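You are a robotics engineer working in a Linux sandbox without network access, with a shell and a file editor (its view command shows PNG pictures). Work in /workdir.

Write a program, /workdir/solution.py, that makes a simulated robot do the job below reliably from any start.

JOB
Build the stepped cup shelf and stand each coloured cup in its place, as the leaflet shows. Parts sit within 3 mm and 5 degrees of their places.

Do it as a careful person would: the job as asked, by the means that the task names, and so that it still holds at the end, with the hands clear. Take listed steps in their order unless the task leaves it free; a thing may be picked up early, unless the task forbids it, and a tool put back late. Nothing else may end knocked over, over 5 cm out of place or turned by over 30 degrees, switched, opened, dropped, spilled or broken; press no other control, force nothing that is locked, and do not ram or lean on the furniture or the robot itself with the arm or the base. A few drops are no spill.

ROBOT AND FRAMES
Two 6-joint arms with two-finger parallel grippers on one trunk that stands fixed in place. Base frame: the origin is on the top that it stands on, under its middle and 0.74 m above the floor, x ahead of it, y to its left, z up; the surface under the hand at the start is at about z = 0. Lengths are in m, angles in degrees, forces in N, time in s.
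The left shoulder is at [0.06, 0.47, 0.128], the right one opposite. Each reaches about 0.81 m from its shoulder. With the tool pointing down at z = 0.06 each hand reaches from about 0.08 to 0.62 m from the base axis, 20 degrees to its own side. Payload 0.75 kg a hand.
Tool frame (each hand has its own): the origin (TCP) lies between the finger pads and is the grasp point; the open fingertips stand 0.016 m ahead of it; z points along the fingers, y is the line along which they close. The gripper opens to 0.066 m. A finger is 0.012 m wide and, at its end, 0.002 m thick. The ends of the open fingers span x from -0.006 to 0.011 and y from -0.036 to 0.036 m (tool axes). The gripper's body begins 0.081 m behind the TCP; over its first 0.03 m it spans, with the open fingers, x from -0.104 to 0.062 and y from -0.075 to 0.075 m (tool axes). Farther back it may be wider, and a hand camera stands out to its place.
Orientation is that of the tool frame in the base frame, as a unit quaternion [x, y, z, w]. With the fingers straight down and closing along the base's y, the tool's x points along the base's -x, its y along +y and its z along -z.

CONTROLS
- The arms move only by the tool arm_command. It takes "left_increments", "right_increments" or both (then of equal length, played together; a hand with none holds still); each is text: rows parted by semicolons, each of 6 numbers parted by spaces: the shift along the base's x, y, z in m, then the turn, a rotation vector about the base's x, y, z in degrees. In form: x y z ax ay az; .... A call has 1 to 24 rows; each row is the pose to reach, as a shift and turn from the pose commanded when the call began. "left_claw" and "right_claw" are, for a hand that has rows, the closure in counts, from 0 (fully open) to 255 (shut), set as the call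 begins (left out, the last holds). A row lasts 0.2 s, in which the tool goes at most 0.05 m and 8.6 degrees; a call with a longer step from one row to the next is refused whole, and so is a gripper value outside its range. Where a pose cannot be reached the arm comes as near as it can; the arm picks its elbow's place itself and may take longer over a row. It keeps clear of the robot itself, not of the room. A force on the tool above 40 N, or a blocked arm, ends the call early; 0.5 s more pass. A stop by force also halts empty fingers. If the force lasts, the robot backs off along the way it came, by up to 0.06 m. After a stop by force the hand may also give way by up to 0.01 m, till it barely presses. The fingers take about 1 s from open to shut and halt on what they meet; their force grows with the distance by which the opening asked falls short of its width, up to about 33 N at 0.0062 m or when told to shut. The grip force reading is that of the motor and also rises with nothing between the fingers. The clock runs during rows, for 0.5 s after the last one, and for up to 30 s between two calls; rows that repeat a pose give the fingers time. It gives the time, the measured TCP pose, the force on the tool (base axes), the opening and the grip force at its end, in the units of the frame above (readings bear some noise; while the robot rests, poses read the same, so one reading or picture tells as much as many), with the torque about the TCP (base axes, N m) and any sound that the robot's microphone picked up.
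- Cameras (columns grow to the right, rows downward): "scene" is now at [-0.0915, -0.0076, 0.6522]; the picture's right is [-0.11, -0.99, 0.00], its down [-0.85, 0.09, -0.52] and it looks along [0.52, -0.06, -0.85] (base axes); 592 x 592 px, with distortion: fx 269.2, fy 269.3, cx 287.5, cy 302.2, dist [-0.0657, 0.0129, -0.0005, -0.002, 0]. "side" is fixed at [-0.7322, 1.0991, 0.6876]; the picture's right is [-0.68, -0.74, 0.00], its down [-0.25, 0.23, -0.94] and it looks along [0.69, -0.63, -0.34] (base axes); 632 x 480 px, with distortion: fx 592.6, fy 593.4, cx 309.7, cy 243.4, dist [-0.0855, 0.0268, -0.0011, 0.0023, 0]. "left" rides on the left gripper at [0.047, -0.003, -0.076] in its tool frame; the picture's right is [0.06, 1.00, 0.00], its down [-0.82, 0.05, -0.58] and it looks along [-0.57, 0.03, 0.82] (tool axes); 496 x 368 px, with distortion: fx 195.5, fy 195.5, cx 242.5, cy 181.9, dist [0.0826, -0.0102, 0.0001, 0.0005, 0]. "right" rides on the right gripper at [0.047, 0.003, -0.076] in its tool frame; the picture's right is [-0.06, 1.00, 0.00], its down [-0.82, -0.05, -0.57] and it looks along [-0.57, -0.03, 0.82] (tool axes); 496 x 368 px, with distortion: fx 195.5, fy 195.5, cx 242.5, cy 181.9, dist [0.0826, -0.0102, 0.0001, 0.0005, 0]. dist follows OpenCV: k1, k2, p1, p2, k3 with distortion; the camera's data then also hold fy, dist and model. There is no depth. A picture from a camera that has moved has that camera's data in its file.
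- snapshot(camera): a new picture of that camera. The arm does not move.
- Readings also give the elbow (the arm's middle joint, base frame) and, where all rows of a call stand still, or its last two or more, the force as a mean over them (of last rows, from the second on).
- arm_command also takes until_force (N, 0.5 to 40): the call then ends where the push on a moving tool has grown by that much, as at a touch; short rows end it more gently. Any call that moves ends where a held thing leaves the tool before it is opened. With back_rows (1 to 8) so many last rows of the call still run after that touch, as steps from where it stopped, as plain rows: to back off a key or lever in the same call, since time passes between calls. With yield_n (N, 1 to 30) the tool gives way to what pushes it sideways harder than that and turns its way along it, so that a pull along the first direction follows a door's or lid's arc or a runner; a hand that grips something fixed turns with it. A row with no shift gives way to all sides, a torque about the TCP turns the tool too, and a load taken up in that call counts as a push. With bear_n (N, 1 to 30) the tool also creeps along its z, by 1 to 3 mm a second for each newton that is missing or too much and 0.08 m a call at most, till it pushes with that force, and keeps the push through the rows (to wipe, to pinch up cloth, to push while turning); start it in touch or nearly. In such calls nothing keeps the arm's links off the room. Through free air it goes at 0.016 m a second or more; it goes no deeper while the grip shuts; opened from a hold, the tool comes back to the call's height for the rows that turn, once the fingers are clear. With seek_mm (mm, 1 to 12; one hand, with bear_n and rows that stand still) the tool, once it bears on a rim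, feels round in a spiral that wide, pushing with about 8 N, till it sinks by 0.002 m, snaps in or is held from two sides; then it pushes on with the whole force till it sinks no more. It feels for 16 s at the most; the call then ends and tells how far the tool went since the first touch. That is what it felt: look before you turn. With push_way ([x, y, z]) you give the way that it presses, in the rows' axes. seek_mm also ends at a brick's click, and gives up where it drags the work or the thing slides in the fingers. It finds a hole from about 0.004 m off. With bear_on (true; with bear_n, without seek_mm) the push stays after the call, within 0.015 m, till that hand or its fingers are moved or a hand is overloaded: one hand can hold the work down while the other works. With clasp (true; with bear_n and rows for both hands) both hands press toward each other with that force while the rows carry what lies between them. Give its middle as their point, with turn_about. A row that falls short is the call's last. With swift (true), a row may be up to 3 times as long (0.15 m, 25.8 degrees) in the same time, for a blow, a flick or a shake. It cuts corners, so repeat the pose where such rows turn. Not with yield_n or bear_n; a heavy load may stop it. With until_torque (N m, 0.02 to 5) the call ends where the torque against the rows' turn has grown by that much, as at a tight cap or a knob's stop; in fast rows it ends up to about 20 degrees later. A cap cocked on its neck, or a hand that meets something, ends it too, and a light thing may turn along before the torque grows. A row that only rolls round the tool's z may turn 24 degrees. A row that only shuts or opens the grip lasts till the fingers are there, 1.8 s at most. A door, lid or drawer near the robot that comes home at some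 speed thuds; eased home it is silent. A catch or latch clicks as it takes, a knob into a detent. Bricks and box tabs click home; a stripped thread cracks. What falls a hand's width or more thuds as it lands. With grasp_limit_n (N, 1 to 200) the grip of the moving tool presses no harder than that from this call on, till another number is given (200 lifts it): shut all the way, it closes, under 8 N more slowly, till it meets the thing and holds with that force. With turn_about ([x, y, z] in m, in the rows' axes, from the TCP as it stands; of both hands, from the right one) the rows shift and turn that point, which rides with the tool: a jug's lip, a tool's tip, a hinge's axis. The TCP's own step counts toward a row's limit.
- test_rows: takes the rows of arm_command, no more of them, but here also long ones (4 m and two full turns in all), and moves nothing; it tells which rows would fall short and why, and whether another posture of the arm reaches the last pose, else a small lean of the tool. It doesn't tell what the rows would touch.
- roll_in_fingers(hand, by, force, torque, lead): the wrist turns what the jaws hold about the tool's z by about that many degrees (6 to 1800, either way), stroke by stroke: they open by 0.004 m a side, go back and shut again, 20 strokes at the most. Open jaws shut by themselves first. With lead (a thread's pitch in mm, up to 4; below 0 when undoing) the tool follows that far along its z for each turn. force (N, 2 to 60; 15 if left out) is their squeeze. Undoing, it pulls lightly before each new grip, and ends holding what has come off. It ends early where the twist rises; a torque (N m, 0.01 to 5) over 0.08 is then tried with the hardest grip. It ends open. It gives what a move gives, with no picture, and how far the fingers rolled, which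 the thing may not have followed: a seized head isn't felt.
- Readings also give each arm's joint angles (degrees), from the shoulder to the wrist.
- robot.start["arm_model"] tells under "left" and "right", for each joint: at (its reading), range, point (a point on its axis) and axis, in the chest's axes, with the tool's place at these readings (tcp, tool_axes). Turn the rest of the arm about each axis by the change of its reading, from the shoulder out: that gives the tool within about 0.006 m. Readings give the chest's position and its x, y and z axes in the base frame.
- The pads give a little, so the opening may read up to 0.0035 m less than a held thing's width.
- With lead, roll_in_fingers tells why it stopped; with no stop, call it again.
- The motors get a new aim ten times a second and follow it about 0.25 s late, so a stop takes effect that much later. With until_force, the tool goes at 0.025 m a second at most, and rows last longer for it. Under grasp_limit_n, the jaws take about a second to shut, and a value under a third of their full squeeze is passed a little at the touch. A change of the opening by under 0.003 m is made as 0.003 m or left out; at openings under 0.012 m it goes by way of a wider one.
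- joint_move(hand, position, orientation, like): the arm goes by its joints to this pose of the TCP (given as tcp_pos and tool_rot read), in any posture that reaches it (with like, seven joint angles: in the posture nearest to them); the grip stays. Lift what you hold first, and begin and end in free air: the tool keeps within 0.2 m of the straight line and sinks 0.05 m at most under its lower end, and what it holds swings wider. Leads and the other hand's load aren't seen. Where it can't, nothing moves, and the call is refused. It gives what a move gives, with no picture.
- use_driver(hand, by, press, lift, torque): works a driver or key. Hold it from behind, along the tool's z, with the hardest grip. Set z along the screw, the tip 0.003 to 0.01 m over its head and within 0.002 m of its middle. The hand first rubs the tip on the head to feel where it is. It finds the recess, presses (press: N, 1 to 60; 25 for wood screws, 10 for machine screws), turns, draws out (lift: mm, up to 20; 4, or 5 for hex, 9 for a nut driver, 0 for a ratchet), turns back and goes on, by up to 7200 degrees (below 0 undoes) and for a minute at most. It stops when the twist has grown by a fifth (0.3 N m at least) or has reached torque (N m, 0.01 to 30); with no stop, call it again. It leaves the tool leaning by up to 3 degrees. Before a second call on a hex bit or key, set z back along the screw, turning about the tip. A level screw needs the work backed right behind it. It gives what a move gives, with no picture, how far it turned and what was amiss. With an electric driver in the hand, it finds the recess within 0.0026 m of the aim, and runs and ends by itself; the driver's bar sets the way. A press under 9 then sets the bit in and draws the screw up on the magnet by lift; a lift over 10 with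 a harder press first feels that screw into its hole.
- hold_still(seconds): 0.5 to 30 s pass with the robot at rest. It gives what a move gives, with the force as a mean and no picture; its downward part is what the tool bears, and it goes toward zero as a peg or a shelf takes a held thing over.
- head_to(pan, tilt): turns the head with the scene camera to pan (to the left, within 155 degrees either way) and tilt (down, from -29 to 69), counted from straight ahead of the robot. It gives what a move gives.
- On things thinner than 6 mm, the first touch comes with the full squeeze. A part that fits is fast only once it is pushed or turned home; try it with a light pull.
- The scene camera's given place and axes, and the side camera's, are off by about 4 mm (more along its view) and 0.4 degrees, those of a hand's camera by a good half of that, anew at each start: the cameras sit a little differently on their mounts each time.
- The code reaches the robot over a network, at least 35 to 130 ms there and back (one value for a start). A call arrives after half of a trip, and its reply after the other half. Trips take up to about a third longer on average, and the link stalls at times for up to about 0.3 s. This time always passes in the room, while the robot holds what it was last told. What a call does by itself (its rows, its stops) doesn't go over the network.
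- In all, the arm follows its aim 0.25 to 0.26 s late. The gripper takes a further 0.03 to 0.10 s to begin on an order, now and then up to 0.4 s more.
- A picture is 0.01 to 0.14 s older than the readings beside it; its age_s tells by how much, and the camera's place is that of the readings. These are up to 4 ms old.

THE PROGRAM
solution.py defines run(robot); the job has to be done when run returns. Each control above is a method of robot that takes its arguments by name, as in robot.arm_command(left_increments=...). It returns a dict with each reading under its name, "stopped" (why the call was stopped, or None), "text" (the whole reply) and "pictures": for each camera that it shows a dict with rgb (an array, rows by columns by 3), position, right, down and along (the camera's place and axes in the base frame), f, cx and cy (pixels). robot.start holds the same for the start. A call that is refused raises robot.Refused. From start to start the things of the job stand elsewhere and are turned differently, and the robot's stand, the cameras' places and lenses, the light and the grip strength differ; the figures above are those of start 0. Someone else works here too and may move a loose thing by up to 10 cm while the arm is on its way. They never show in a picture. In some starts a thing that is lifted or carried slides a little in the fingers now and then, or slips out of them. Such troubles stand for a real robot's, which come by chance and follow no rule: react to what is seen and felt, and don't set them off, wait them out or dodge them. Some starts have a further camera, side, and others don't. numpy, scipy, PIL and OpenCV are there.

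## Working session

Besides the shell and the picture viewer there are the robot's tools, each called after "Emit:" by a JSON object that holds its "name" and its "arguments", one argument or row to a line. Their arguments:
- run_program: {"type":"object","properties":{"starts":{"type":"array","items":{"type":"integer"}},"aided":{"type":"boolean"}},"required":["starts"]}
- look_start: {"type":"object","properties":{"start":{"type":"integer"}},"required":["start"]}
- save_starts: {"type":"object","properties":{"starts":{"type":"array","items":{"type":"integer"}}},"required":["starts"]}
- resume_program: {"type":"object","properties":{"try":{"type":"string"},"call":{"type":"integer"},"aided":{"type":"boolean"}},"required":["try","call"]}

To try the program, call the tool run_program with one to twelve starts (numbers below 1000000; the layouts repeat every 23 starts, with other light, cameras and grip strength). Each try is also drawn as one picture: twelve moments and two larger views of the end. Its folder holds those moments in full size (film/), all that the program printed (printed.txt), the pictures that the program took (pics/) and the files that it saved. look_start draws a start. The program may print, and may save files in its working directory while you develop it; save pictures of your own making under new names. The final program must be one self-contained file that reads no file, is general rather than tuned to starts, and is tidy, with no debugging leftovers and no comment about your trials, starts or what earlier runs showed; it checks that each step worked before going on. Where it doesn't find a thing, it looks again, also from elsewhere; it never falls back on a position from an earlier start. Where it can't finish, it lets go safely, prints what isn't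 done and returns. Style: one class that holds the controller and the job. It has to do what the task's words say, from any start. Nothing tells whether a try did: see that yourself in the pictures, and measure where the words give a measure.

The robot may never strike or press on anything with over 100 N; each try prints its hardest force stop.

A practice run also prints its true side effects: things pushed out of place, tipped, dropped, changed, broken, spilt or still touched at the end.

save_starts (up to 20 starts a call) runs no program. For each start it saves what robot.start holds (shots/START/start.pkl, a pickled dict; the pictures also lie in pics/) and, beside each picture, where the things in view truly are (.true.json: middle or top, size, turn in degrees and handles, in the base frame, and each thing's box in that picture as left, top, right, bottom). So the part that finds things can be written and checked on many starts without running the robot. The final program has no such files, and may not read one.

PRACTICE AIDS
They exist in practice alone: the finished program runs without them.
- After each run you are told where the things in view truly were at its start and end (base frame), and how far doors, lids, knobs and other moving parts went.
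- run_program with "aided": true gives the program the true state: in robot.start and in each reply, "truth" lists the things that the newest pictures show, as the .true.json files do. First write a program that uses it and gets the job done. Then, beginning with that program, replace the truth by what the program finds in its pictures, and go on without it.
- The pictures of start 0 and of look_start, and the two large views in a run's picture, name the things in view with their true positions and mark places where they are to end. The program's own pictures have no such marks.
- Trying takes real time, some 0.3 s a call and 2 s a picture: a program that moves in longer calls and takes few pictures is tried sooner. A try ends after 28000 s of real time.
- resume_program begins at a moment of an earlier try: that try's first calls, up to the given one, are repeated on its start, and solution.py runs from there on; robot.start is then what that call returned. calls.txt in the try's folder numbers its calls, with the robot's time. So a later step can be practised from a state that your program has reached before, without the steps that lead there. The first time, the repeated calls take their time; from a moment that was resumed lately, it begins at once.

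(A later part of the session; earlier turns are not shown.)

```bash
cd /workdir; cat src/e_arm.py src/f_plan.py
```

```text
    # ------------------------------------------------------------------ the arms

    def make_arm(self, name, side):
        arm = Record(name=name, shoulder=pose(60, 470 * side, 128), offsets=np.zeros(12), bias=np.zeros(6),
                     shifts=[], held=None, grip=None, spot=None, adrift=False)
        self.heed(arm, self.robot.start)
        arm.mount = inv(self.frames(arm, arm.joints)[-1]) @ self.make_view(self.robot.start["pictures"][name]).eye
        arm.command = self.frames(arm, arm.joints - self.sag(arm, arm.joints))[-1]
        return arm

    @staticmethod
    def frames(arm, joints):
        frames = [arm.shoulder]
        for (link, axis), angle in zip(LINKS, joints):
            frames.append(frames[-1] @ pose(*link, *np.eye(3)[axis] * angle))
        return frames[1:]

    @staticmethod
    def inverse(arm, tool):
        """The joint angles for a pose; out of reach, the elbow's angle leaves its range."""
        wrist = tool[:3, 3] - LINKS[5][0][2] * tool[:3, 2] - arm.shoulder[:3, 3]
        (ahead, _, rise), lower = LINKS[2][0], LINKS[3][0][2] + LINKS[4][0][2]
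        upper, skew = np.hypot(ahead, rise), np.arctan2(ahead, rise)
        bend = np.arccos(np.clip((wrist @ wrist - upper ** 2 - lower ** 2) / (2 * upper * lower), -1, 1))
        lean = np.arctan2(norm(wrist[:2]), wrist[2]) - np.arctan2(lower * np.sin(bend), upper + lower * np.cos(bend))
        waist, shoulder, elbow = np.degrees([np.arctan2(wrist[1], wrist[0]), lean - skew, bend + skew])
        rest = (pose(rz=waist) @ pose(ry=shoulder + elbow)).T @ tool
        return np.r_[waist, shoulder, elbow, np.degrees([np.arctan2(rest[1, 2], rest[0, 2]),
                                                         np.arccos(np.clip(rest[2, 2], -1, 1)),
                                                         np.arctan2(rest[2, 1], -rest[2, 0])])]

    def sag(self, arm, joints):
        """How far the soft joints give under the arm's weight."""
        frames = self.frames(arm, joints)
        moment = 0.4 * np.cross(frames[5][:3, 2], (0, 0, -1))
        upper, lower = np.sin(np.radians([joints[1] + 11, joints[1] + joints[2]]))
        return np.array([0, 1.2 * upper + 0.6 * lower, 0.5 * lower, moment @ frames[3][:3, 2], moment @ frames[4][:3, 1], 0])

    def tool(self, arm, offsets=None):
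        """Where the tool truly is, as far as the pictures have told."""
        offsets = arm.offsets if offsets is None else offsets
        return self.frames(arm, arm.joints + offsets[:6])[-1] @ pose(*offsets[6:])

    def solve(self, arm, tool):
        """What the joints read when the tool truly has this pose."""
        return self.inverse(arm, tool @ pose(*-arm.offsets[6:])) - arm.offsets[:6]

    def heed(self, arm, reply):
        read = pose(*np.multiply(reply[arm.name + "_tcp_pos"], 1000))
        read[:3, :3] = Rotation.from_quat(reply[arm.name + "_tool_rot"]).as_matrix()
        arm.joints, arm.width = self.inverse(arm, read), reply[arm.name + "_width"] * 1000
        if arm.held:
            arm.held.pose = self.tool(arm) @ arm.grip

    def send(self, arm, poses, **options):
        """Commands the poses, one to a row."""
        for first in range(0, len(poses), 24):
            batch = poses[first:first + 24]
            rows = [np.r_[(aim - arm.command)[:3, 3] / 1000, numbers(aim @ inv(arm.command))[3:]] for aim in batch]
            text = "; ".join(" ".join(f"{number:.5f}" for number in row) for row in rows)
            reply = self.robot.arm_command(**{arm.name + "_increments": text}, **options)
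            self.heed(arm, reply)
            arm.command = batch[-1]
            if reply["stopped"] or norm((self.frames(arm, arm.joints)[-1] - arm.command)[:3, 3]) > 30:
                arm.command, arm.adrift = self.frames(arm, arm.joints - self.sag(arm, arm.joints) + arm.bias)[-1], True
                raise RuntimeError(f"the {arm.name} arm did not get there: {reply['stopped']}")

    def drive(self, arm, path):
        """Runs the arm through joint readings, commanding as much more as weight and friction take."""
        poses, push, path = [arm.command], np.zeros(6), np.clip(path, *JOINT_RANGE)
        for before, joints in zip([arm.joints, *path], path):
            push = np.clip(push + 4 * (joints - before), -FRICTION, FRICTION)
            aim = self.frames(arm, joints - self.sag(arm, joints) + arm.bias + push)[-1]
            poses += between(poses[-1], aim, 45, 8)
        self.send(arm, poses[1:])

    def follow(self, arm, stops, step=15):
        """Moves the tool on straight lines through the poses."""
        stops = [self.tool(arm), *stops]
        self.drive(arm, [self.solve(arm, tool) for a, b in zip(stops, stops[1:]) for tool in between(a, b, step, 4)])

    def miss(self, arm, target):
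        """How far what the hand holds, or else the fingertips, are from where the target pose puts them."""
        points = moved(arm.grip, self.shapes[arm.held.kind].points) if arm.held else grid((0,), (-30, 30), (16,))
        error = moved(self.tool(arm), points) - moved(target, points)
        return norm(error[:, :2], axis=1).max(), error[:, 2].mean()

    def settle(self, arm, target, tolerance):
        """Moves through free air to the pose, and again while the readings are too far off."""
        for _ in range(5):
            self.follow(arm, [target])
            arm.bias = np.clip(arm.bias + 0.3 * (self.solve(arm, target) - arm.joints), -1, 1)
            aside, above = self.miss(arm, target)
            if aside < tolerance and abs(above) < 2:
                return

    def claw(self, arm, opening, force=200):
        self.send(arm, [arm.command], grasp_limit_n=force, **{arm.name + "_claw": round(255 * (1 - opening / OPENING))})

    # ------------------------------------------------------------------ keeping clear

    def obstacles(self, parts):
        """The planes of all the parts' solids, the table and the walls, and where each solid's planes begin."""
        solids = [planes @ inv(part.pose) for part in parts for planes in self.shapes[part.kind].solids]
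        solids += [np.array([[-x, -y, 0, 10 - offset]]) for x, y, offset in self.walls] + [np.array([[0, 0, 1, 20]])]
        return np.vstack(solids), np.cumsum([0] + [len(planes) for planes in solids[:-1]])

    @staticmethod
    def gaps(points, obstacles):
        """How far the points stay from each solid."""
        planes, starts = obstacles
        return np.maximum.reduceat(planes[:, :3] @ points.T + planes[:, 3:], starts).min(1)

    def hand_points(self, opening, kind=None, grip=None):
        """Points all over the gripper and what it holds, in the tool's frame."""
        fingers = [grid((low, high), side * (opening / 2 + np.array([0, thick])), (z,))
                   for low, high, thick, z in FINGER_BODY for side in (1, -1)]
        load = [moved(grip, self.shapes[kind].points[::14])] if kind else []
        return np.vstack([*fingers, *load, GRIPPER_BODY])

    def clearance(self, arm, joints, points, obstacles):
        frames = self.frames(arm, joints + arm.offsets[:6])
        return self.gaps(np.vstack([moved(frames[5], points), moved(frames[3], FOREARM)]), obstacles).min()

    def slack(self, joints):
        return min((joints - JOINT_RANGE[0]).min(), (JOINT_RANGE[1] - joints).min())

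    def ease(self, arm, tool, points, obstacles, lifts=(0, HOVER)):
        """How well the tool can take a pose and rise from it: 1 with room to spare, below 0 not at all."""
        postures = [self.solve(arm, pose(z=lift) @ tool) for lift in lifts]
        ease = min(1, *(self.slack(joints) / 15 for joints in postures))
        if ease > 0:
            ease = min(ease, *((self.clearance(arm, joints, points, obstacles) - 2) / 15 for joints in postures))
        return ease

    def raised(self, arm, tool, height):
        """The joints for the pose lifted to a height, and drawn toward the shoulder as far as that takes."""
        tool = pose(z=max(height - tool[2, 3], 0)) @ tool
        inward = (arm.shoulder - tool)[:2, 3]
        for _ in range(40):
            if self.solve(arm, tool)[2] > JOINT_RANGE[0, 2]:
                break
            tool = pose(*inward * 0.015) @ tool
        return np.clip(self.solve(arm, tool), *JOINT_RANGE)

    def travel(self, arm, target, lowest=100):
        """Brings the tool to a pose, over the height at which it keeps clearest of everything."""
        if arm.adrift:
            self.take_bearings(arm)
        if not np.allclose(target, self.parking(arm)):
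            self.park(self.arms[arm is self.arms[0]])
        points = self.hand_points(arm.width, arm.held and arm.held.kind, arm.grip)
        obstacles, start, ways = self.obstacles(self.without(arm.held)), self.tool(arm), []
        for height in range(lowest, 400, 35):
            stops = [arm.joints, self.raised(arm, start, height), self.raised(arm, target, height), self.solve(arm, target)]
            path = [joints for a, b in zip(stops, stops[1:])
                    for joints in np.linspace(a, b, 2 + int(norm((b - a) / (3, 3, 3.3, 5, 5, 5))))[1:]]
            path = path[:-1] + [(path[-2] + path[-1]) / 2, path[-1]]
            room = np.array([self.clearance(arm, joints, points, obstacles) for joints in path])
            ways.append(((np.maximum(25 - room, 0) ** 3).sum() / 100 + len(path), room.min(), path))
            if room.min() > 25:
                break
        _, self.note3, path = min(ways, key=lambda way: way[0])
        self.drive(arm, path)

    def take_bearings(self, arm):
        """After a stop the commanded pose is not known; a small move by the joints sets it."""
        joints = np.clip(self.inverse(arm, pose(z=10) @ arm.command), *JOINT_RANGE)
        aim = self.frames(arm, joints)[-1]
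        self.heed(arm, self.robot.joint_move(hand=arm.name, position=(aim[:3, 3] / 1000).tolist(),
                                             orientation=Rotation.from_matrix(aim[:3, :3]).as_quat().tolist(),
                                             like=np.insert(joints, 2, 0).tolist()))
        arm.command, arm.adrift = aim, False

    @staticmethod
    def parking(arm):
        return pose(PARKING[0], PARKING[1] * np.sign(arm.shoulder[1, 3]), PARKING[2], ry=180)

    def parked(self, arm):
        return norm((self.tool(arm) - self.parking(arm))[:3, 3]) < 30

    def park(self, arm):
        """Takes the arm out of the other's way and out of the head camera's view."""
        if not self.parked(arm):
            self.travel(arm, self.parking(arm), 100 if self.table is not None else 300)

    # ------------------------------------------------------------------ the hand cameras

    def hand_view(self, arm):
        """A picture from the hand, with the fingers masked; the first ones tell how the camera sits."""
        view = self.make_view(self.robot.snapshot(camera=arm.name)["pictures"][arm.name])
        arm.joints = self.inverse(arm, view.eye @ inv(arm.mount))
        tool = self.tool(arm)
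        if arm.width > OPENING - 0.5 and len(arm.shifts) < 3:
            view.eye = tool @ arm.mount
            result = self.refit(view, [Record(kind="fingers", pose=tool)], (2.5, 2.5, 2.5, 0, 0, 0), frame=tool)
            if result.match > 0.45:
                arm.shifts.append(numbers(inv(result.places[0]) @ tool)[:3])
        view.eye = tool @ pose(*np.median(arm.shifts or [(0, 0, 0)], 0)) @ arm.mount
        for piece, side in product(FINGER_SHADE, (1, -1)):
            self.cover(view, view.free, moved(tool, np.add(piece, (0, arm.width / 2, 0)) * (1, side, 1)))
        return view

    def register(self, arm, view, strays):
        """Sets the camera's pose by the shelf, and learns the arm's offsets from that as a Kalman filter does."""
        shelf, tool, own = self.those("built"), self.tool(arm), np.arange(12) + 12 * (arm is self.arms[1])
        by_arm, by_shelf = np.zeros((2, 6, 27))
        by_arm[:, own] = np.transpose([numbers(inv(self.tool(arm, arm.offsets + change)) @ tool) for change in np.eye(12)])
        by_shelf[[0, 1, 5], [24, 25, 26]] = 1
        fits = []
        for stray in strays:
            drift = np.r_[np.zeros(24), stray, stray, stray / 3]
            drift[own] = ARM_DRIFT
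            root = np.linalg.cholesky(self.covariance + np.diag(drift ** 2))
            result = self.fit(view, shelf, [(tool, by_arm @ root), (pose(*self.plinth.pose[:3, 3]), by_shelf @ root)])
            if result.count < 40:
                return False
            fits.append((result.score - 2 * stray, root, result))
        _, root, result = max(fits, key=lambda entry: entry[0])
        if result.match < 0.25:
            return False
        camera = inv(tool) @ view.eye
        self.covariance = root @ result.spread @ root.T
        for each, change in zip(self.arms, (root @ result.state)[:24].reshape(2, 12)):
            each.offsets += change
        for part in shelf:
            part.pose = result.motions[1] @ part.pose
        view.eye = self.tool(arm) @ camera
        return True

    def look(self, arm, *focus):
        """Takes a picture from the hand and brings what is held, the shelf and the loose things nearby up to date.

        The parts in focus are left to the caller, but for the plinth: that has to be seen.
        """
        view = self.hand_view(arm)
        if arm.held:
            tool, doubt = self.tool(arm), np.array((4, 0.8, 5, 1, 1.5 if arm.held.kind in CUPS else 4, 1))
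            arm.held.pose = tool @ arm.grip
            snug, slid = (self.refit(view, [arm.held], doubt * scale, frame=tool @ pose(z=8)) for scale in (1, 2.5))
            result = slid if slid.match > snug.match + 0.08 else snug
            if result.match > 0.25:
                arm.held.pose, arm.grip = result.places[0], inv(tool) @ result.places[0]
        wanted = any(part is self.plinth for part in focus)
        near = self.site is not None and not self.shelf_lost and norm((self.plinth.pose - view.eye)[:2, 3]) < 380
        view.shelf_seen = (wanted or near) and self.register(arm, view, (0.1, 5) if wanted else (0.1,))
        if wanted and not view.shelf_seen:
            self.shelf_lost = True
            raise RuntimeError("the shelf is not where it was")
        if arm.held:
            arm.held.pose = self.tool(arm) @ arm.grip
        for group in [self.those("racked"), *([part] for part in self.those("loose"))]:
            if group and min(norm((part.pose - view.eye)[:3, 3]) for part in group) < 330 and not any(group[0] is part for part in focus):
                result = self.refit(view, group, (6, 6, 1.5, 0.7, 0.7, 2))
                if result.count > 25 and result.match > 0.35:
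                    for part, place in zip(group, result.places):
                        part.pose = place
        return view

    # ------------------------------------------------------------------ planning

    @staticmethod
    def seat(step):
        """Where the step's part belongs, in the plinth's frame."""
        kind, x, tier = STEPS[step]
        return pose(x, 0, 12 + TIER * tier + (28 if kind == "upright" else -6 if kind in BOARDS else 15.3))

    @staticmethod
    def grasps(kind):
        """Poses of the tool in a part's frame, closing across its width, each with its lean."""
        height = 2 if kind in CUPS else 4.5 if kind in BOARDS else 8
        leans = range(-30 if kind in BOARDS else 0, 41, 10)
        return [(lean, pose(z=height, rz=roll) @ pose(ry=180 - lean) @ pose(-2.5, 0, -8))
                for lean, roll in product(leans, (0, 180) if kind in ("long", "medium") else (0,))]

    def best_turn(self, arm, kind, place, grasp, obstacles, near=None):
        """Of the turns that leave the part as it is, the one that suits the arm best, and its ease.

        Among turns that suit about as well, the one nearest to these joint angles is taken.
        """
        turns = range(0, 360, 15) if kind in CUPS else (0,) if kind in ("long", "medium") else (0, 180)
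        points, options, best = self.hand_points(OPENING), [], (-np.inf, -np.inf, 0)
        for turn in turns:
            joints = self.solve(arm, place @ pose(rz=turn) @ grasp)
            options.append((self.slack(joints) / 15, 0 if near is None else norm(joints - near) / 1500, turn))
        for slack, detour, turn in sorted(options, reverse=True):
            if min(slack, 1) - detour > best[0]:
                ease = self.ease(arm, place @ pose(rz=turn) @ grasp, points, obstacles)
                best = max(best, (ease - detour, ease, turn), key=lambda entry: entry[0])
        return best[1:]

    def plan(self, part, start, goal, others):
        """The best way to carry a part between two poses among the other parts, or None."""
        obstacles, plans = self.obstacles(others), []
        for arm, (lean, grasp) in product(self.arms, self.grasps(part.kind)):
            taking, turn = self.best_turn(arm, part.kind, start, grasp, obstacles)
            if taking > 0:
                putting, _ = self.best_turn(arm, part.kind, goal, grasp, obstacles)
                plans += [Record(arm=arm, part=part, grasp=grasp, turn=turn, ease=min(taking, putting), lean=lean,
                                 cost=np.exp(-3 * taking) + np.exp(-3 * putting) + 0.003 * abs(lean - 10))] * int(putting > 0)
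        return min(plans, key=lambda plan: plan.cost, default=None)

    def plan_later(self, part, start):
        """The way to carry a part to its seat when its turn has come and the shelf has grown."""
        shelf = [Record(kind=STEPS[step][0], pose=self.site @ self.seat(step)) for step in range(part.step)]
        others = [other for other in self.without(part) if other.state == "fixed"
                  or other.state != "built" and (other.step or len(STEPS) - 4) > part.step]
        return self.plan(part, start, self.site @ self.seat(part.step), [Record(kind="plinth", pose=self.site), *shelf, *others])

    def plan_aside(self, part, reserved):
        """A bare spot from which the part can be built in later, clear of the reserved plinth poses, and the way there."""
        free = cv2.dilate(np.uint8(self.bare | self.clutter), np.ones((7, 7))) & ~self.clutter
        for other in self.without(part) + [Record(kind="plinth", pose=place) for place in reserved]:
            for piece in self.shapes[other.kind].pieces:
                cells = (moved(other.pose, piece)[:, :2] - (MAP_X[0, 0], MAP_Y[0, 0])) / CELL
                cv2.fillConvexPoly(free, cv2.convexHull(cells[:, ::-1].round().astype(np.int32)), 0)
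        room = cv2.distanceTransform(np.pad(free, 1), cv2.DIST_L2, 5)[1:-1, 1:-1] * CELL
        half = BOARDS[part.kind][0] / 2 - 20 if part.kind in BOARDS else 0
        spots = grid(range(-20, 460, 20), range(-560, 440, 20), range(0, 360, 15) if half else (0,))
        along = np.c_[np.cos(np.radians(spots[:, 2])), np.sin(np.radians(spots[:, 2]))]
        axis = spots[:, None, :2] + along[:, None] * np.linspace(-half, half, 9)[:, None]
        margin = self.sample(room, (axis - (MAP_X[0, 0], MAP_Y[0, 0]))[..., ::-1] / CELL).min(1)
        cost = norm(spots[:, :2] - part.pose[:2, 3], axis=1) + 5 * np.maximum(65 - margin, 0)
        cost += 0.5 * norm(spots[:, :2] - self.site[:2, 3], axis=1) + 30 * (1 - along @ part.pose[:2, 0]) * (half > 0)
        cost[margin < (46 if half else 42)] = np.inf
        best = None
        for _ in range(30):
            if np.isinf(cost.min()):
                break
            x, y, turn = spots[cost.argmin()]
            cost[(norm(spots[:, :2] - (x, y), axis=1) < 45) & (along @ along[cost.argmin()] > 0.7)] = np.inf
            spot = pose(x, y, self.shapes[part.kind].height / 2, rz=turn)
            later = self.plan_later(part, spot)
            plan = later and self.plan(part, part.pose, spot, self.without(part))
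            if plan and (best is None or plan.cost + later.cost < best[0]):
                best = plan.cost + later.cost, plan, spot
            if plan and later.ease > 0.45:
                break
        return best and best[1:]

    def plan_slide(self):
        """The plinth's ways to where both arms reach, the best first: its poses, and the loose parts in the way."""
        start, others, ways = self.plinth.pose, self.without(self.plinth), []
        obstacles = [self.obstacles([other]) for other in others]
        footprint = grid(np.linspace(-155, 155, 13), np.linspace(-52, 52, 5), (-4, 10))

        def gaps(points):
            return np.array([self.gaps(points, each)[:len(self.shapes[other.kind].solids)].min()
                             for other, each in zip(others, obstacles)])

        wanted = np.minimum(gaps(moved(start, footprint)) - 2, 14)
        for x, side, powers in product(SITE_X, (1, -1), ((1, 1, 1), *permutations((1, 1, 2.5)), *permutations((1, 2.5, 2.5)))):
            way = np.array([x, SITE_Y + 10 * side, 90 * side]) - (*start[:2, 3], heading(start))
            way[2] = (way[2] + 180) % 360 - 180
            path = [pose(dx, dy) @ start @ pose(rz=turn) for dx, dy, turn in way * np.linspace(0, 1, 13)[:, None] ** powers]
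            points = np.vstack([moved(place, footprint) for place in path])
            lack = wanted - gaps(points)
            touched = self.sample(np.uint8(self.clutter), ((points[:, :2] - (MAP_X[0, 0], MAP_Y[0, 0])) / CELL)[None, :, ::-1])
            cost = norm(way[:2]) / 150 + abs(way[2]) / 60 + 0.3 * touched.sum() + 0.1 * np.ptp(powers)
            cost += sum((1 if other.kind in CUPS else 2.5) if other.state == "loose" else 1 + short
                        for other, short in zip(others, lack) if short > 0)
            ways.append((cost, path, [other for other, short in zip(others, lack) if short > 0 and other.state == "loose"]))
        return [way[1:] for way in sorted(ways, key=lambda way: way[0])]

    def plan_stroke(self, path):
        """The arm and the pinch on one of the plinth's ends with which it follows the path farthest, and how far."""
        obstacles, points, strokes = self.obstacles(self.without(self.plinth)), self.hand_points(20), []
        for arm, end, roll, lean in product(self.arms, (1, -1), (90, -90), (0, 15, -15)):
            pinch = pose(143.25 * end, 0, 5.5, rz=roll) @ pose(ry=180 - lean) @ pose(-3, 0, -16)
            eases, before = [], self.solve(arm, path[0] @ pinch)
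            for place in path:
                ease, joints = self.ease(arm, place @ pinch, points, obstacles), self.solve(arm, place @ pinch)
                if ease < 0.15 or np.abs(joints - before).max() > 60:
                    break
                eases, before = eases + [ease], joints
            pull, aside, _ = moved(inv(path[0]) @ path[-1], (143 * end, 0, 0)) - (143 * end, 0, 0)
            merit = 0.7 * (pull * end > 0) + min(abs(aside) / 20, 3) - abs(lean) / 15
            if len(eases) > 1:
                strokes.append((len(eases) + min(eases) + merit, arm, pinch, len(eases)))
        return strokes and max(strokes, key=lambda stroke: stroke[0])[1:]
```

```bash
cd /workdir; cat src/g_job.py
```

```text
    # ------------------------------------------------------------------ handling parts

    def find(self, group, rests, views):
        """Looks for parts that are not where they were: in these pictures first, then from elsewhere."""
        if not any(self.locate(view, group, rests) for view in chain(views, self.overviews())):
            raise RuntimeError(f"the {group[0].kind} part is nowhere to be seen")

    def find_part(self, part, view):
        part.state = "loose"
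        self.find([part], [pose(z=6, ry=90) if part.kind == "upright" else pose(z=self.shapes[part.kind].height / 2)], [view])

    def inspect(self, arm, part):
        """Measures a part from close by, and tells whether it lies as was believed."""
        view = self.look(arm, *[part] * (part.state == "loose"))
        doubt = (2, 2, 1, 2, 2, 2) if part.state == "racked" else (8, 8, 5, 4, 4, 3) if part.kind in BOARDS else (8, 8, 3, 1, 1, 0)
        result = self.measure(view, part, doubt)
        if result.match < 0.25:
            self.find_part(part, view)
            raise RuntimeError(f"the {part.kind} part has moved")
        change, part.pose = numbers(inv(part.pose) @ result.places[0]), result.places[0]
        return norm(change[:3]) < 10 and norm(change[3:]) < 5

    def pick(self, plan):
        arm, part, grasp = plan.arm, plan.part, plan.grasp
        part.pose = part.pose @ pose(rz=plan.turn)
        self.travel(arm, part.pose @ pose(z=HOVER) @ grasp)
        while not self.inspect(arm, part):
            hover = part.pose @ pose(z=HOVER) @ grasp
            change = numbers(inv(self.tool(arm)) @ hover)
            if norm(change[3:]) > 20 or self.ease(arm, part.pose @ grasp, self.hand_points(OPENING), self.obstacles(self.without(part))) < 0.1:
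                raise RuntimeError(f"the {part.kind} part lies otherwise than planned")
            self.follow(arm, [hover])
        self.settle(arm, part.pose @ pose(z=36) @ grasp, 1.3)
        self.follow(arm, [part.pose @ grasp], 12)
        if self.miss(arm, part.pose @ grasp)[1] > 4.5:
            raise RuntimeError(f"a finger came down on something beside the {part.kind} part")
        self.claw(arm, 0, CUP_GRIP if part.kind in CUPS else 200)
        if abs(arm.width - (39 if part.kind in CUPS else 57)) > 4:
            raise RuntimeError(f"the fingers have missed the {part.kind} part")
        tool = self.tool(arm)
        slid = numbers(inv(tool) @ part.pose @ grasp)
        arm.held, arm.grip, part.state = part, pose(slid[0], 0, slid[2], ry=slid[4]) @ inv(grasp), "held"
        part.origin = tool @ arm.grip
        self.follow(arm, [pose(z=HOVER) @ tool], 12)

    def release(self, arm):
        """Opens the hand and lifts it clear."""
        if arm.held:
            arm.held.state, arm.held = "loose", None
        self.claw(arm, OPENING)
        self.follow(arm, [pose(z=HOVER) @ self.tool(arm)], 12)

    def put(self, arm):
        """Sets the held part down on the spot that the arm is bound for or, if there is none, in its seat."""
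        part, spot, obstacles = arm.held, arm.spot, self.obstacles(self.without(arm.held))

        def goal():
            return self.plinth.pose @ self.seat(part.step) if spot is None else spot

        def tool(lift, x=0, y=0, spin=0):
            return pose(z=lift) @ goal() @ pose(x, y, rz=spin + turn) @ inv(arm.grip)

        _, turn = self.best_turn(arm, part.kind, goal(), inv(arm.grip), obstacles, arm.joints)
        joined = part.kind == "upright" and abs(goal()[2, 2]) > 0.9 or part.kind in BOARDS and spot is None
        # A board hides what lies under it, so the hand looks from beside the shelf.
        aside = max((75, -75) if joined and part.kind in BOARDS else (0,),
                    key=lambda y: self.ease(arm, tool(35, 0, y), self.hand_points(OPENING), obstacles, (0,)))
        self.travel(arm, tool(35, 0, aside))
        for offer in OFFERS if joined else OFFERS[:1] * 3:
            self.look(arm, *[self.plinth] * (spot is None))
            if arm.width < 30:
                raise RuntimeError(f"the {part.kind} part has slipped out")
            if aside:
                self.follow(arm, [tool(28, *offer)])
            self.settle(arm, tool(16.5 if joined else 4.5, *offer), 0.8)
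            self.follow(arm, [tool(-2.5 if joined else -1, *offer)], 4)
            if self.miss(arm, tool(0))[1] < 4:
                break
            self.follow(arm, [tool(30, *offer), tool(35, 0, aside)])
        else:
            if spot is not part.origin:
                self.clutter |= np.hypot(MAP_X - goal()[0, 3], MAP_Y - goal()[1, 3]) < 10
                arm.spot = part.origin
                raise RuntimeError(f"the {part.kind} part does not go home")
            self.follow(arm, [tool(0)], 4)
        if spot is None and not joined and self.miss(arm, tool(0))[0] > 0.8:
            self.settle(arm, tool(-0.5), 0.8)
        self.release(arm)
        if spot is None:
            self.check_seat(arm, part)

    def check_seat(self, arm, part):
        """Counts a part as built in if it is seen to sit in its seat."""
        for shift in ((0, 0, 0), (0, 40, 25), (0, -80, 0)):
            if any(shift):
                self.follow(arm, [pose(*self.plinth.pose[:3, :3] @ shift) @ self.tool(arm)])
            view = self.look(arm, part)
            result = self.refit(view, [part], (2, 2, 2, 1, 1, 0) if part.kind in CUPS else (2, 2, 3, 2, 2, 2))
            if result.match > 0.25:
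                break
        else:
            return self.find_part(part, view)
        part.pose, seat = result.places[0], self.plinth.pose @ self.seat(part.step)
        error = inv(seat) @ part.pose
        self.note5 = error[:3, 3], np.degrees(error[:2, 2]), heading(error)
        if norm(error[:2, 3]) < (1.9 if part.kind in CUPS else 2.5) and abs(error[2, 3]) < 3 and norm(error[:2, 2]) < 0.06:
            part.pose, part.state = seat, "built"

    def carry(self, plan, spot=None):
        plan.arm.spot = spot
        self.pick(plan)
        self.put(plan.arm)

    def put_aside(self, part, reserved):
        """Moves a part to a better spot on the table, and tells whether there was one."""
        found = self.plan_aside(part, reserved)
        if found:
            self.carry(*found)
        return bool(found)

    def build_in(self, step):
        """Tells whether the step is done; if it is not, carries its part to the seat."""
        if any(part.step == step for part in self.those("built")):
            return True
        kind, seat = STEPS[step][0], self.plinth.pose @ self.seat(step)
        choice = [part for part in self.those("loose", "racked") if part.kind == kind and part.step in (step, None)]
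        choice.sort(key=lambda part: (part.state != "loose", norm((part.pose - self.plinth.pose)[:2, 3])))
        plan = next(filter(None, (self.plan(part, part.pose, seat, self.without(part)) for part in choice)), None)
        if not plan:
            choice[0].step = step
            if not self.put_aside(choice[0], [self.site]):
                raise RuntimeError(f"neither hand gets at the {kind} part")
            return False
        plan.part.step = step
        if kind in BOARDS:
            # With the hand still empty, a look from where the board is to go tells how the arm errs there.
            _, turn = self.best_turn(plan.arm, kind, seat, plan.grasp, self.obstacles(self.parts))
            self.travel(plan.arm, seat @ pose(z=35, rz=turn) @ plan.grasp)
            self.look(plan.arm, self.plinth)
        self.carry(plan)
        return False

    # ------------------------------------------------------------------ the plinth

    def hover_over_shelf(self, arm, height, lean, roll):
        toward = (self.plinth.pose - arm.shoulder)[:2, 3]
        top = max(part.pose[2, 3] for part in self.those("built")) - 12
        tool = (pose(*self.plinth.pose[:2, 3], height + 0.7 * top, rz=np.degrees(np.arctan2(toward[1], toward[0])))
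                @ pose(-20, ry=180 - lean) @ pose(rz=roll))
        self.travel(arm, self.frames(arm, self.raised(arm, tool, 0) + arm.offsets[:6])[-1], 205)

    def calibrate(self, arm):
        """Looks at the plinth from several sides, which tells how far the arm's readings are off."""
        for viewpoint in VIEWPOINTS:
            self.hover_over_shelf(arm, *viewpoint)
            view = self.look(arm, self.plinth)
        if self.measure(view, self.plinth, (1, 1, 1, 0.3, 0.3, 0.3)).places[0][:2, 0] @ self.plinth.pose[:2, 0] < 0:
            self.plinth.pose = self.plinth.pose @ pose(rz=180)
        return True

    def find_shelf(self):
        """Finds the shelf anew after it has shifted."""
        arm = min(self.arms, key=lambda arm: (bool(arm.held), norm((self.tool(arm) - self.plinth.pose)[:2, 3])))
        shelf, before = [self.plinth, *(part for part in self.those("built") if part is not self.plinth)], self.plinth.pose
        rests = [pose(z=12) @ inv(before) @ part.pose for part in shelf]
        self.hover_over_shelf(arm, *VIEWPOINTS[0])
        self.find(shelf, rests, [self.hand_view(arm)])
        base = upright_at(self.plinth.pose, 0) @ pose(rz=180 * (self.plinth.pose[:2, 0] @ before[:2, 0] < 0))
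        for part, rest in zip(shelf, rests):
            part.pose = base @ rest
        self.covariance[24:, 24:] += np.diag((6, 6, 1.5)) ** 2
        self.hover_over_shelf(arm, *VIEWPOINTS[0])
        self.look(arm, self.plinth)
        self.shelf_lost = False

    def slide_plinth(self):
        """Tells whether both arms reach the plinth; if not, clears a part out of its way or pulls at one end."""
        (x, y), side = self.plinth.pose[:2, 3], self.plinth.pose[1, 0]
        if SITE_X[0] - 20 < x < SITE_X[-1] + 25 and abs(y - SITE_Y - 10 * side) < 28 and abs(side) > 0.975:
            self.site = self.plinth.pose
            return True
        for path, in_the_way in self.plan_slide():
            self.site = path[-1]
            if in_the_way and self.put_aside(in_the_way[0], path):
                return False
            stroke = not in_the_way and self.plan_stroke(path)
            if stroke:
                self.drag(path, *stroke)
                return False
        raise RuntimeError("the plinth cannot be moved within reach of both hands")

    def drag(self, path, arm, pinch, count):
        """Pinches the plinth between its end and the end slot, and draws it along the path."""
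        self.travel(arm, pose(z=35) @ self.plinth.pose @ pinch)
        self.look(arm, self.plinth)
        self.claw(arm, 19.5)
        self.settle(arm, pose(z=13) @ self.plinth.pose @ pinch, 0.9)
        self.follow(arm, [self.plinth.pose @ pinch], 6)
        if self.miss(arm, self.plinth.pose @ pinch)[1] > 3.5:
            raise RuntimeError("the finger has missed the plinth's slot")
        self.claw(arm, 0)
        self.shelf_lost = True
        self.follow(arm, [place @ pinch for place in path[1:count]], 10)
        self.follow(arm, [self.tool(arm)])
        self.plinth.pose = upright_at(self.tool(arm) @ inv(pinch), 12)
        self.claw(arm, 17)
        self.recover()

    def make_room(self):
        """Moves a part that the grown shelf would keep the hands from; tells whether there is none."""
        for part in self.those("loose"):
            plan = self.plan_later(part, part.pose)
            if not plan or plan.ease < 0.3 and norm((part.pose - self.site)[:2, 3]) < 250:
                if self.put_aside(part, [self.site]):
                    return False
        return True

    # ------------------------------------------------------------------ the job

    def recover(self):
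        """Gets the hands clear, finds what has been lost, and puts down what is still held."""
        for arm in self.arms:
            part = arm.held
            if part and arm.width < 30:
                fallen = norm((part.pose - part.origin)[:2, 3]) > 25
                self.release(arm)
                part.pose = part.origin
                if fallen:
                    self.find_part(part, self.hand_view(arm))
            elif not self.parked(arm):
                if not part and arm.width > 30:
                    self.claw(arm, OPENING)
                self.follow(arm, [pose(z=40) @ self.tool(arm)], 8)
                if not part:
                    self.claw(arm, OPENING)
        if self.shelf_lost:
            self.find_shelf()
        for arm in self.arms:
            if arm.held:
                self.put(arm)

    def persist(self, attempt, *arguments, tries=12):
        """Repeats an attempt till it tells that it is done, and recovers from whatever goes wrong in it."""
        trouble = None
        for _ in range(tries):
            try:
                if trouble:
                    self.recover()
                trouble = None
                if attempt(*arguments):
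                    return
            except (RuntimeError, self.robot.Refused) as error:
                trouble = error
        raise RuntimeError(trouble or "it takes too many tries")

    def assign(self):
        """Gives each cup and board its step; of the white cups the one nearer the shelf goes first."""
        for part in sorted(self.those("loose"), key=lambda part: norm(part.pose[:2, 3] - (SITE_X[1], SITE_Y))):
            taken = [other.step for other in self.parts]
            part.step = next(step for step, (kind, _, _) in enumerate(STEPS) if kind == part.kind and step not in taken)

    def build(self):
        if self.table is None:
            self.survey()
            self.assign()
            for arm in self.arms[::-1]:
                self.persist(self.calibrate, arm)
        if len(self.those("built")) == 1:
            self.persist(self.slide_plinth, tries=24)
            self.persist(self.make_room)
        for step in range(len(STEPS)):
            self.persist(self.build_in, step)
        for arm in self.arms:
            self.park(arm)
```

```bash
cd /workdir; cat src/z_dbg.py; cat lg.sh ed.py dev.py rp.py
```

```text
# ---------------------------------------------------------------- DEBUG
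import sys, pickle, time, base64, zlib, traceback
np.set_printoptions(precision=1, suppress=True, linewidth=220)
LOG = open("log.txt", "w")


class Spy:
    def __init__(s, robot, count):
        s.r, s.start, s.Refused, s.n, s.last, s.truth, s.pics, s.calls = robot, robot.start, robot.Refused, count, robot.start, robot.start.get("truth"), 0, []

    def __getattr__(s, name):
        def call(**k):
            try:
                r = getattr(s.r, name)(**k)
            except s.r.Refused as e:
                s.n += 1
                log("REFUSED", name, e)
                raise
            s.n += 1
            s.calls.append((s.n, name, k, {a: b for a, b in r.items() if a not in ("pictures", "text")}))
            if "left_tcp_pos" in r: s.last = r
            if name == "snapshot": s.truth = r.get("truth"); s.picture = r["pictures"][k["camera"]]
            if r.get("stopped") or "sound" in r: log("STOP", name, r.get("stopped"), r.get("sound"))
            elif name == "arm_command" and any(w in r["text"] for w in ("short", "commanded", "reach", "sound", "thud")): log("TEXT", r["text"][:400].replace("\n", " | "))
            return r
        return call


def log(*a):
    print(f"[{SPY.n} {SPY.last.get('t', 0):.0f}]", *a, file=LOG, flush=True)


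class Debug(ShelfBuilder):
    fits = []

    def fit(self, view, parts, blocks, ignored=()):
        r = super().fit(view, parts, blocks, ignored)
        if not hasattr(view, "fits"): view.fits = []
        view.fits.append(r)
        if view is getattr(self, "lastview", None) and r.count and sys._getframe(2).f_code.co_name not in ("slots", "locate") and sys._getframe(3).f_code.co_name != "locate" and sys._getframe(4).f_code.co_name != "locate":
            log("   fit", parts[0].kind, len(parts), "m%.2f n%.0f" % (r.match, r.count), "" if r.edge is None else numbers(inv(parts[0].pose) @ r.places[0]))
        return r

    def flush(self):
        view = getattr(self, "lastview", None)
        if view is not None:
            im = cv2.resize((255 * (view.image / 255.) ** 0.7).astype(np.uint8), None, fx=2, fy=2, interpolation=cv2.INTER_CUBIC)
            for f in getattr(view, "fits", []):
                if f.edge is not None:
                    for p, g in zip(f.edge.pixels, f.edge.votes / f.edge.weight):
                        cv2.circle(im, tuple(((p + 0.5) * 8 - 2).round().astype(int)), 4, (0, 255, 0) if g > 0.25 else (0, 120, 255), -1, cv2.LINE_AA, 2)
            cv2.putText(im, str(view.number), (5, 25), 0, 0.9, (255, 0, 255), 2)
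            cv2.imwrite(f"o{view.number:04d}.jpg", im[:, :, ::-1], [cv2.IMWRITE_JPEG_QUALITY, 88])
        self.lastview = None

    def state(self):
        return {k: v for k, v in self.__dict__.items() if k not in ("robot", "shapes", "lastview")}

    def make_view(self, picture):
        self.flush()
        view = super().make_view(picture)
        view.number = SPY.n
        if hasattr(self, "covariance"):
            self.lastview = view
            small = {k: v for k, v in self.state().items() if k not in ("table", "bare", "clutter")}
            pickle.dump((picture, small, SPY.truth), open(f"p{SPY.n:04d}.pkl", "wb"))
        return view

    def look(self, arm, *a, **k):
        view = super().look(arm, *a, **k)
        log("  look", arm.name, "shelf", getattr(view, "shelf_seen", None), "off", arm.offsets, "w%.1f" % arm.width)
        T = [t for t in SPY.truth or [] if "plinth" in t["name"]]
        if T:
            P = pose(*np.multiply(T[0]["centre"], 1000), rz=T[0]["yaw"])
            if P[:2, 0] @ self.plinth.pose[:2, 0] < 0: P = P @ pose(rz=180)
            log("   plinth true-est", numbers(inv(self.plinth.pose) @ P)[[0, 1, 2, 5]])
        if arm.held and SPY.truth:
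            t = min(SPY.truth, key=lambda t: norm(np.multiply(t["centre"], 1000) - arm.held.pose[:3, 3]))
            log("   held true-est", inv(self.plinth.pose)[:3, :3] @ (np.multiply(t["centre"], 1000) - arm.held.pose[:3, 3]), "yaw %.0f/%.1f tilt %s/%.1f" % (t["yaw"], heading(arm.held.pose), t["tilt"], np.degrees(np.arccos(min(1, abs(arm.held.pose[2, 2]))))))
        return view

    def travel(self, arm, target, *a):
        super().travel(arm, target, *a)
        log("  travel", arm.name, target[:3, 3], "room %.0f" % self.note3)

    def settle(self, arm, target, *a):
        n = SPY.n
        super().settle(arm, target, *a)
        log("  settle", SPY.n - n, np.array(self.miss(arm, target)))

    def follow(self, arm, stops, *a):
        super().follow(arm, stops, *a)
        if a: log("  follow", len(stops), "miss", np.array(self.miss(arm, stops[-1])), "F", np.array(SPY.last[arm.name + "_contact_force"]))

    def claw(self, arm, *a):
        super().claw(arm, *a)
        log("  claw", a, "w%.1f" % arm.width, "f", SPY.last[arm.name + "_grasp_force"])

    def pick(self, plan):
        log("PICK", plan.part.kind, plan.arm.name, "lean", plan.lean, "ease %.2f" % plan.ease, plan.part.pose[:3, 3])
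        return super().pick(plan)

    def put(self, arm, *a):
        log("PUT", arm.held.kind, "" if arm.spot is None else arm.spot[:3, 3])
        return super().put(arm, *a)

    def check_seat(self, arm, part, *a):
        self.note5 = None
        super().check_seat(arm, part, *a)
        log("SITS", part.kind, part.state == "built", None if self.note5 is None else np.r_[self.note5[0], self.note5[1]])

    def measure(self, view, part, *a):
        r = super().measure(view, part, *a)
        if len(self.note2) > 1 and sys._getframe(1).f_code.co_name != "locate": log("   measure", part.kind, self.note2)
        return r

    def locate(self, view, group, *a):
        r = super().locate(view, group, *a)
        log("  locate", group[0].kind, r, self.note, group[0].pose[:3, 3])
        return r

    def recover(self):
        log("RECOVER")
        try:
            super().recover()
        except RuntimeError as e:
            log("TROUBLE in recover", e)
            print(f"[{SPY.n}] recover", str(e)[:70])
            raise

    def persist(self, attempt, *arguments, **k):
        def logged(*a):
            self.flush()
            if attempt.__name__ == "build_in" and any(part.step == a[0] for part in self.those("built")): return True
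            log("=====", attempt.__name__, *[getattr(x, "name", x) for x in a], "cpu %.0f" % time.process_time())
            pickle.dump((self.state(), attempt.__name__, a), open(f"s{SPY.n:04d}.pkl", "wb"))
            try:
                return attempt(*a)
            except RuntimeError as e:
                log("TROUBLE", e)
                print(f"[{SPY.n}]", attempt.__name__[:5], *[getattr(x, "name", x) for x in a], str(e).replace("the ", "").replace("arm did not get there: stopped in", "")[:70])
                raise
        return super().persist(logged, *arguments, **k)


def check(T, b):
    P = [t for t in T if "plinth" in t["name"]]
    if not P: return
    P = pose(*np.multiply(P[0]["centre"], 1000), rz=P[0]["yaw"])
    if P[:2, 0] @ b.plinth.pose[:2, 0] < 0: P = P @ pose(rz=180)
    seats = np.array([b.seat(i)[:3, 3] for i in range(len(STEPS))])
    def errs(P): return [(t, min((moved(inv(P), np.multiply(t["centre"], 1000)) - s for s in seats), key=norm)) for t in T if "plinth" not in t["name"]]
    P = min((P @ pose(rz=a) for a in np.arange(-.5, .51, .1)), key=lambda P: sum(min(norm(e), 3) ** 2 for t, e in errs(P) if "cup" not in t["name"]))
    log("CHECK", *(f"{t['name'].split()[1][:3]}{e}t{t['tilt']}" for t, e in errs(P)))
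    print("worst cup %.1f wood %.1f" % tuple(max([0] + [norm(e) for t, e in errs(P) if ("cup" in t["name"]) == c]) for c in (True, False)), "tilt", max(t["tilt"] for t in T), "built", len(b.those("built")) - 1)


def run(robot):
    global SPY
    SPY = Spy(robot, RESUME[0] if RESUME else 0)
    if RESUME:
        b = Debug.__new__(Debug)
        b.robot, b.shapes = SPY, b.make_shapes()
        state, name, a = pickle.loads(zlib.decompress(base64.b64decode(RESUME[1])))
        b.__dict__.update(state)
    else:
        b = Debug(SPY)
    try:
        b.build()
    except Exception:
        log(traceback.format_exc()); print("FAILED", traceback.format_exc()[-150:])
    if SPY.truth is not None:
        SPY.snapshot(camera="scene")
        check(SPY.truth, b)
    b.flush()
    log("FINAL", b.plinth.pose[:3, 3], heading(b.plinth.pose))
    log("END cpu %.0f" % time.process_time())
    print("calls", SPY.n, "t", SPY.last.get("t"))
    pickle.dump(SPY.calls, open("calls.pkl", "wb"))
#!/bin/bash
# lg.sh run from to [pattern to drop]
d=$(ls -d runs/$1* | head -1)
awk -v a=$2 -v b=$3 '{n=substr($1,2)+0; if(n>=a&&n<=b)print}' $d/log.txt | grep -v " n0 $" | grep -Ev "${4:-zzzz}" | sed -E 's/^\[([0-9]+) [0-9]+\]/\1/; s/ +/ /g; s/\[ /[/g; s/ \]/]/g; s/-0\.( |\])/0\1/g; s/\.( |\])/\1/g' | cut -c1-150
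def sub(f,a,b,c=1):
    s=open('/workdir/src/'+f).read(); assert a in s,(f,a); open('/workdir/src/'+f,'w').write(s.replace(a,b) if c==0 else s.replace(a,b,c))
def swap(f,start,end,new):
    s=open('/workdir/src/'+f).read(); i=s.index(start); j=len(s) if end is None else s.index(end,i+1); open('/workdir/src/'+f,'w').write(s[:i]+new+s[j:])
import glob,pickle,sys,time,os
src=''.join(open(f).read() for f in sorted(glob.glob('/workdir/src/[a-y]_*.py')))
if open('/workdir/core.py').read()!=src: open(f'/workdir/core{os.getpid()}','w').write(src); os.replace(f'/workdir/core{os.getpid()}','/workdir/core.py')
from core import *
np.set_printoptions(precision=2,suppress=True,linewidth=200)
from tr import truth
def survey(s):
    run=glob.glob(f'runs/01[12]_start{s}')[0]; st,log=pickle.load(open(run+'/log.pkl','rb'))
    return st,[r for n,k,r,c in log if n=='snapshot']
def read(r,h):
    T=pose(*np.array(r[h+'_tcp_pos'])*1000); T[:3,:3]=Rotation.from_quat(r[h+'_tool_rot']).as_matrix(); return T
def draw(v,f,s=2,gamma=0.7):
    im=cv2.resize((255*(v.image/255.)**gamma).astype(np.uint8),None,fx=s,fy=s,interpolation=cv2.INTER_CUBIC)
    for e in ([] if f is None else [x.edge for x in f] if isinstance(f,list) else [f.edge]):
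      for p,g in zip(e.pixels,e.votes/e.weight):
        cv2.circle(im,tuple(((p+0.5)*s*4-2).round().astype(int)),4,(0,255,0) if g>0.25 else (0,120,255),-1,cv2.LINE_AA,2)
    return im[:,:,::-1].copy()
def sheet(I,cols,f):
    I=I+[0*I[0]]*(-len(I)%cols); cv2.imwrite(f,np.vstack([np.hstack(I[i:i+cols]) for i in range(0,len(I),cols)]))
from dev import *
SH=None
def pics(run):
    d=glob.glob(f'runs/{run}*')[0]; return [int(f[-8:-4]) for f in sorted(glob.glob(d+'/p[0-9]*.pkl'))]
def load(run,n):
    """builder in the state just before picture n; returns builder, arm (or None), truth"""
    global SH
    d=glob.glob(f'runs/{run}*')[0]; pic,st,T=pickle.load(open(f'{d}/p{n:04d}.pkl','rb'))
    B=ShelfBuilder.__new__(ShelfBuilder); SH=SH or B.make_shapes(); B.shapes=SH; B.__dict__.update(st)
    B.robot=Record(snapshot=lambda camera:{'pictures':{camera:pic}}); B.picture=pic
    p=np.array(pic['position'])*1000
    arm=None if pic['rgb'].shape[0]==592 else min(B.arms,key=lambda a:norm((B.frames(a,a.joints)[-1]@a.mount)[:3,3]-p))
    return B,arm,T
def truepose(T,name,near=None):
    c=[t for t in T or [] if name in t['name']]
    if not c: return None
    t=min(c,key=lambda t:0 if near is None else norm(np.array(t['centre'])*1000-near))
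    return pose(*np.array(t['centre'])*1000,rz=t['yaw'])
```

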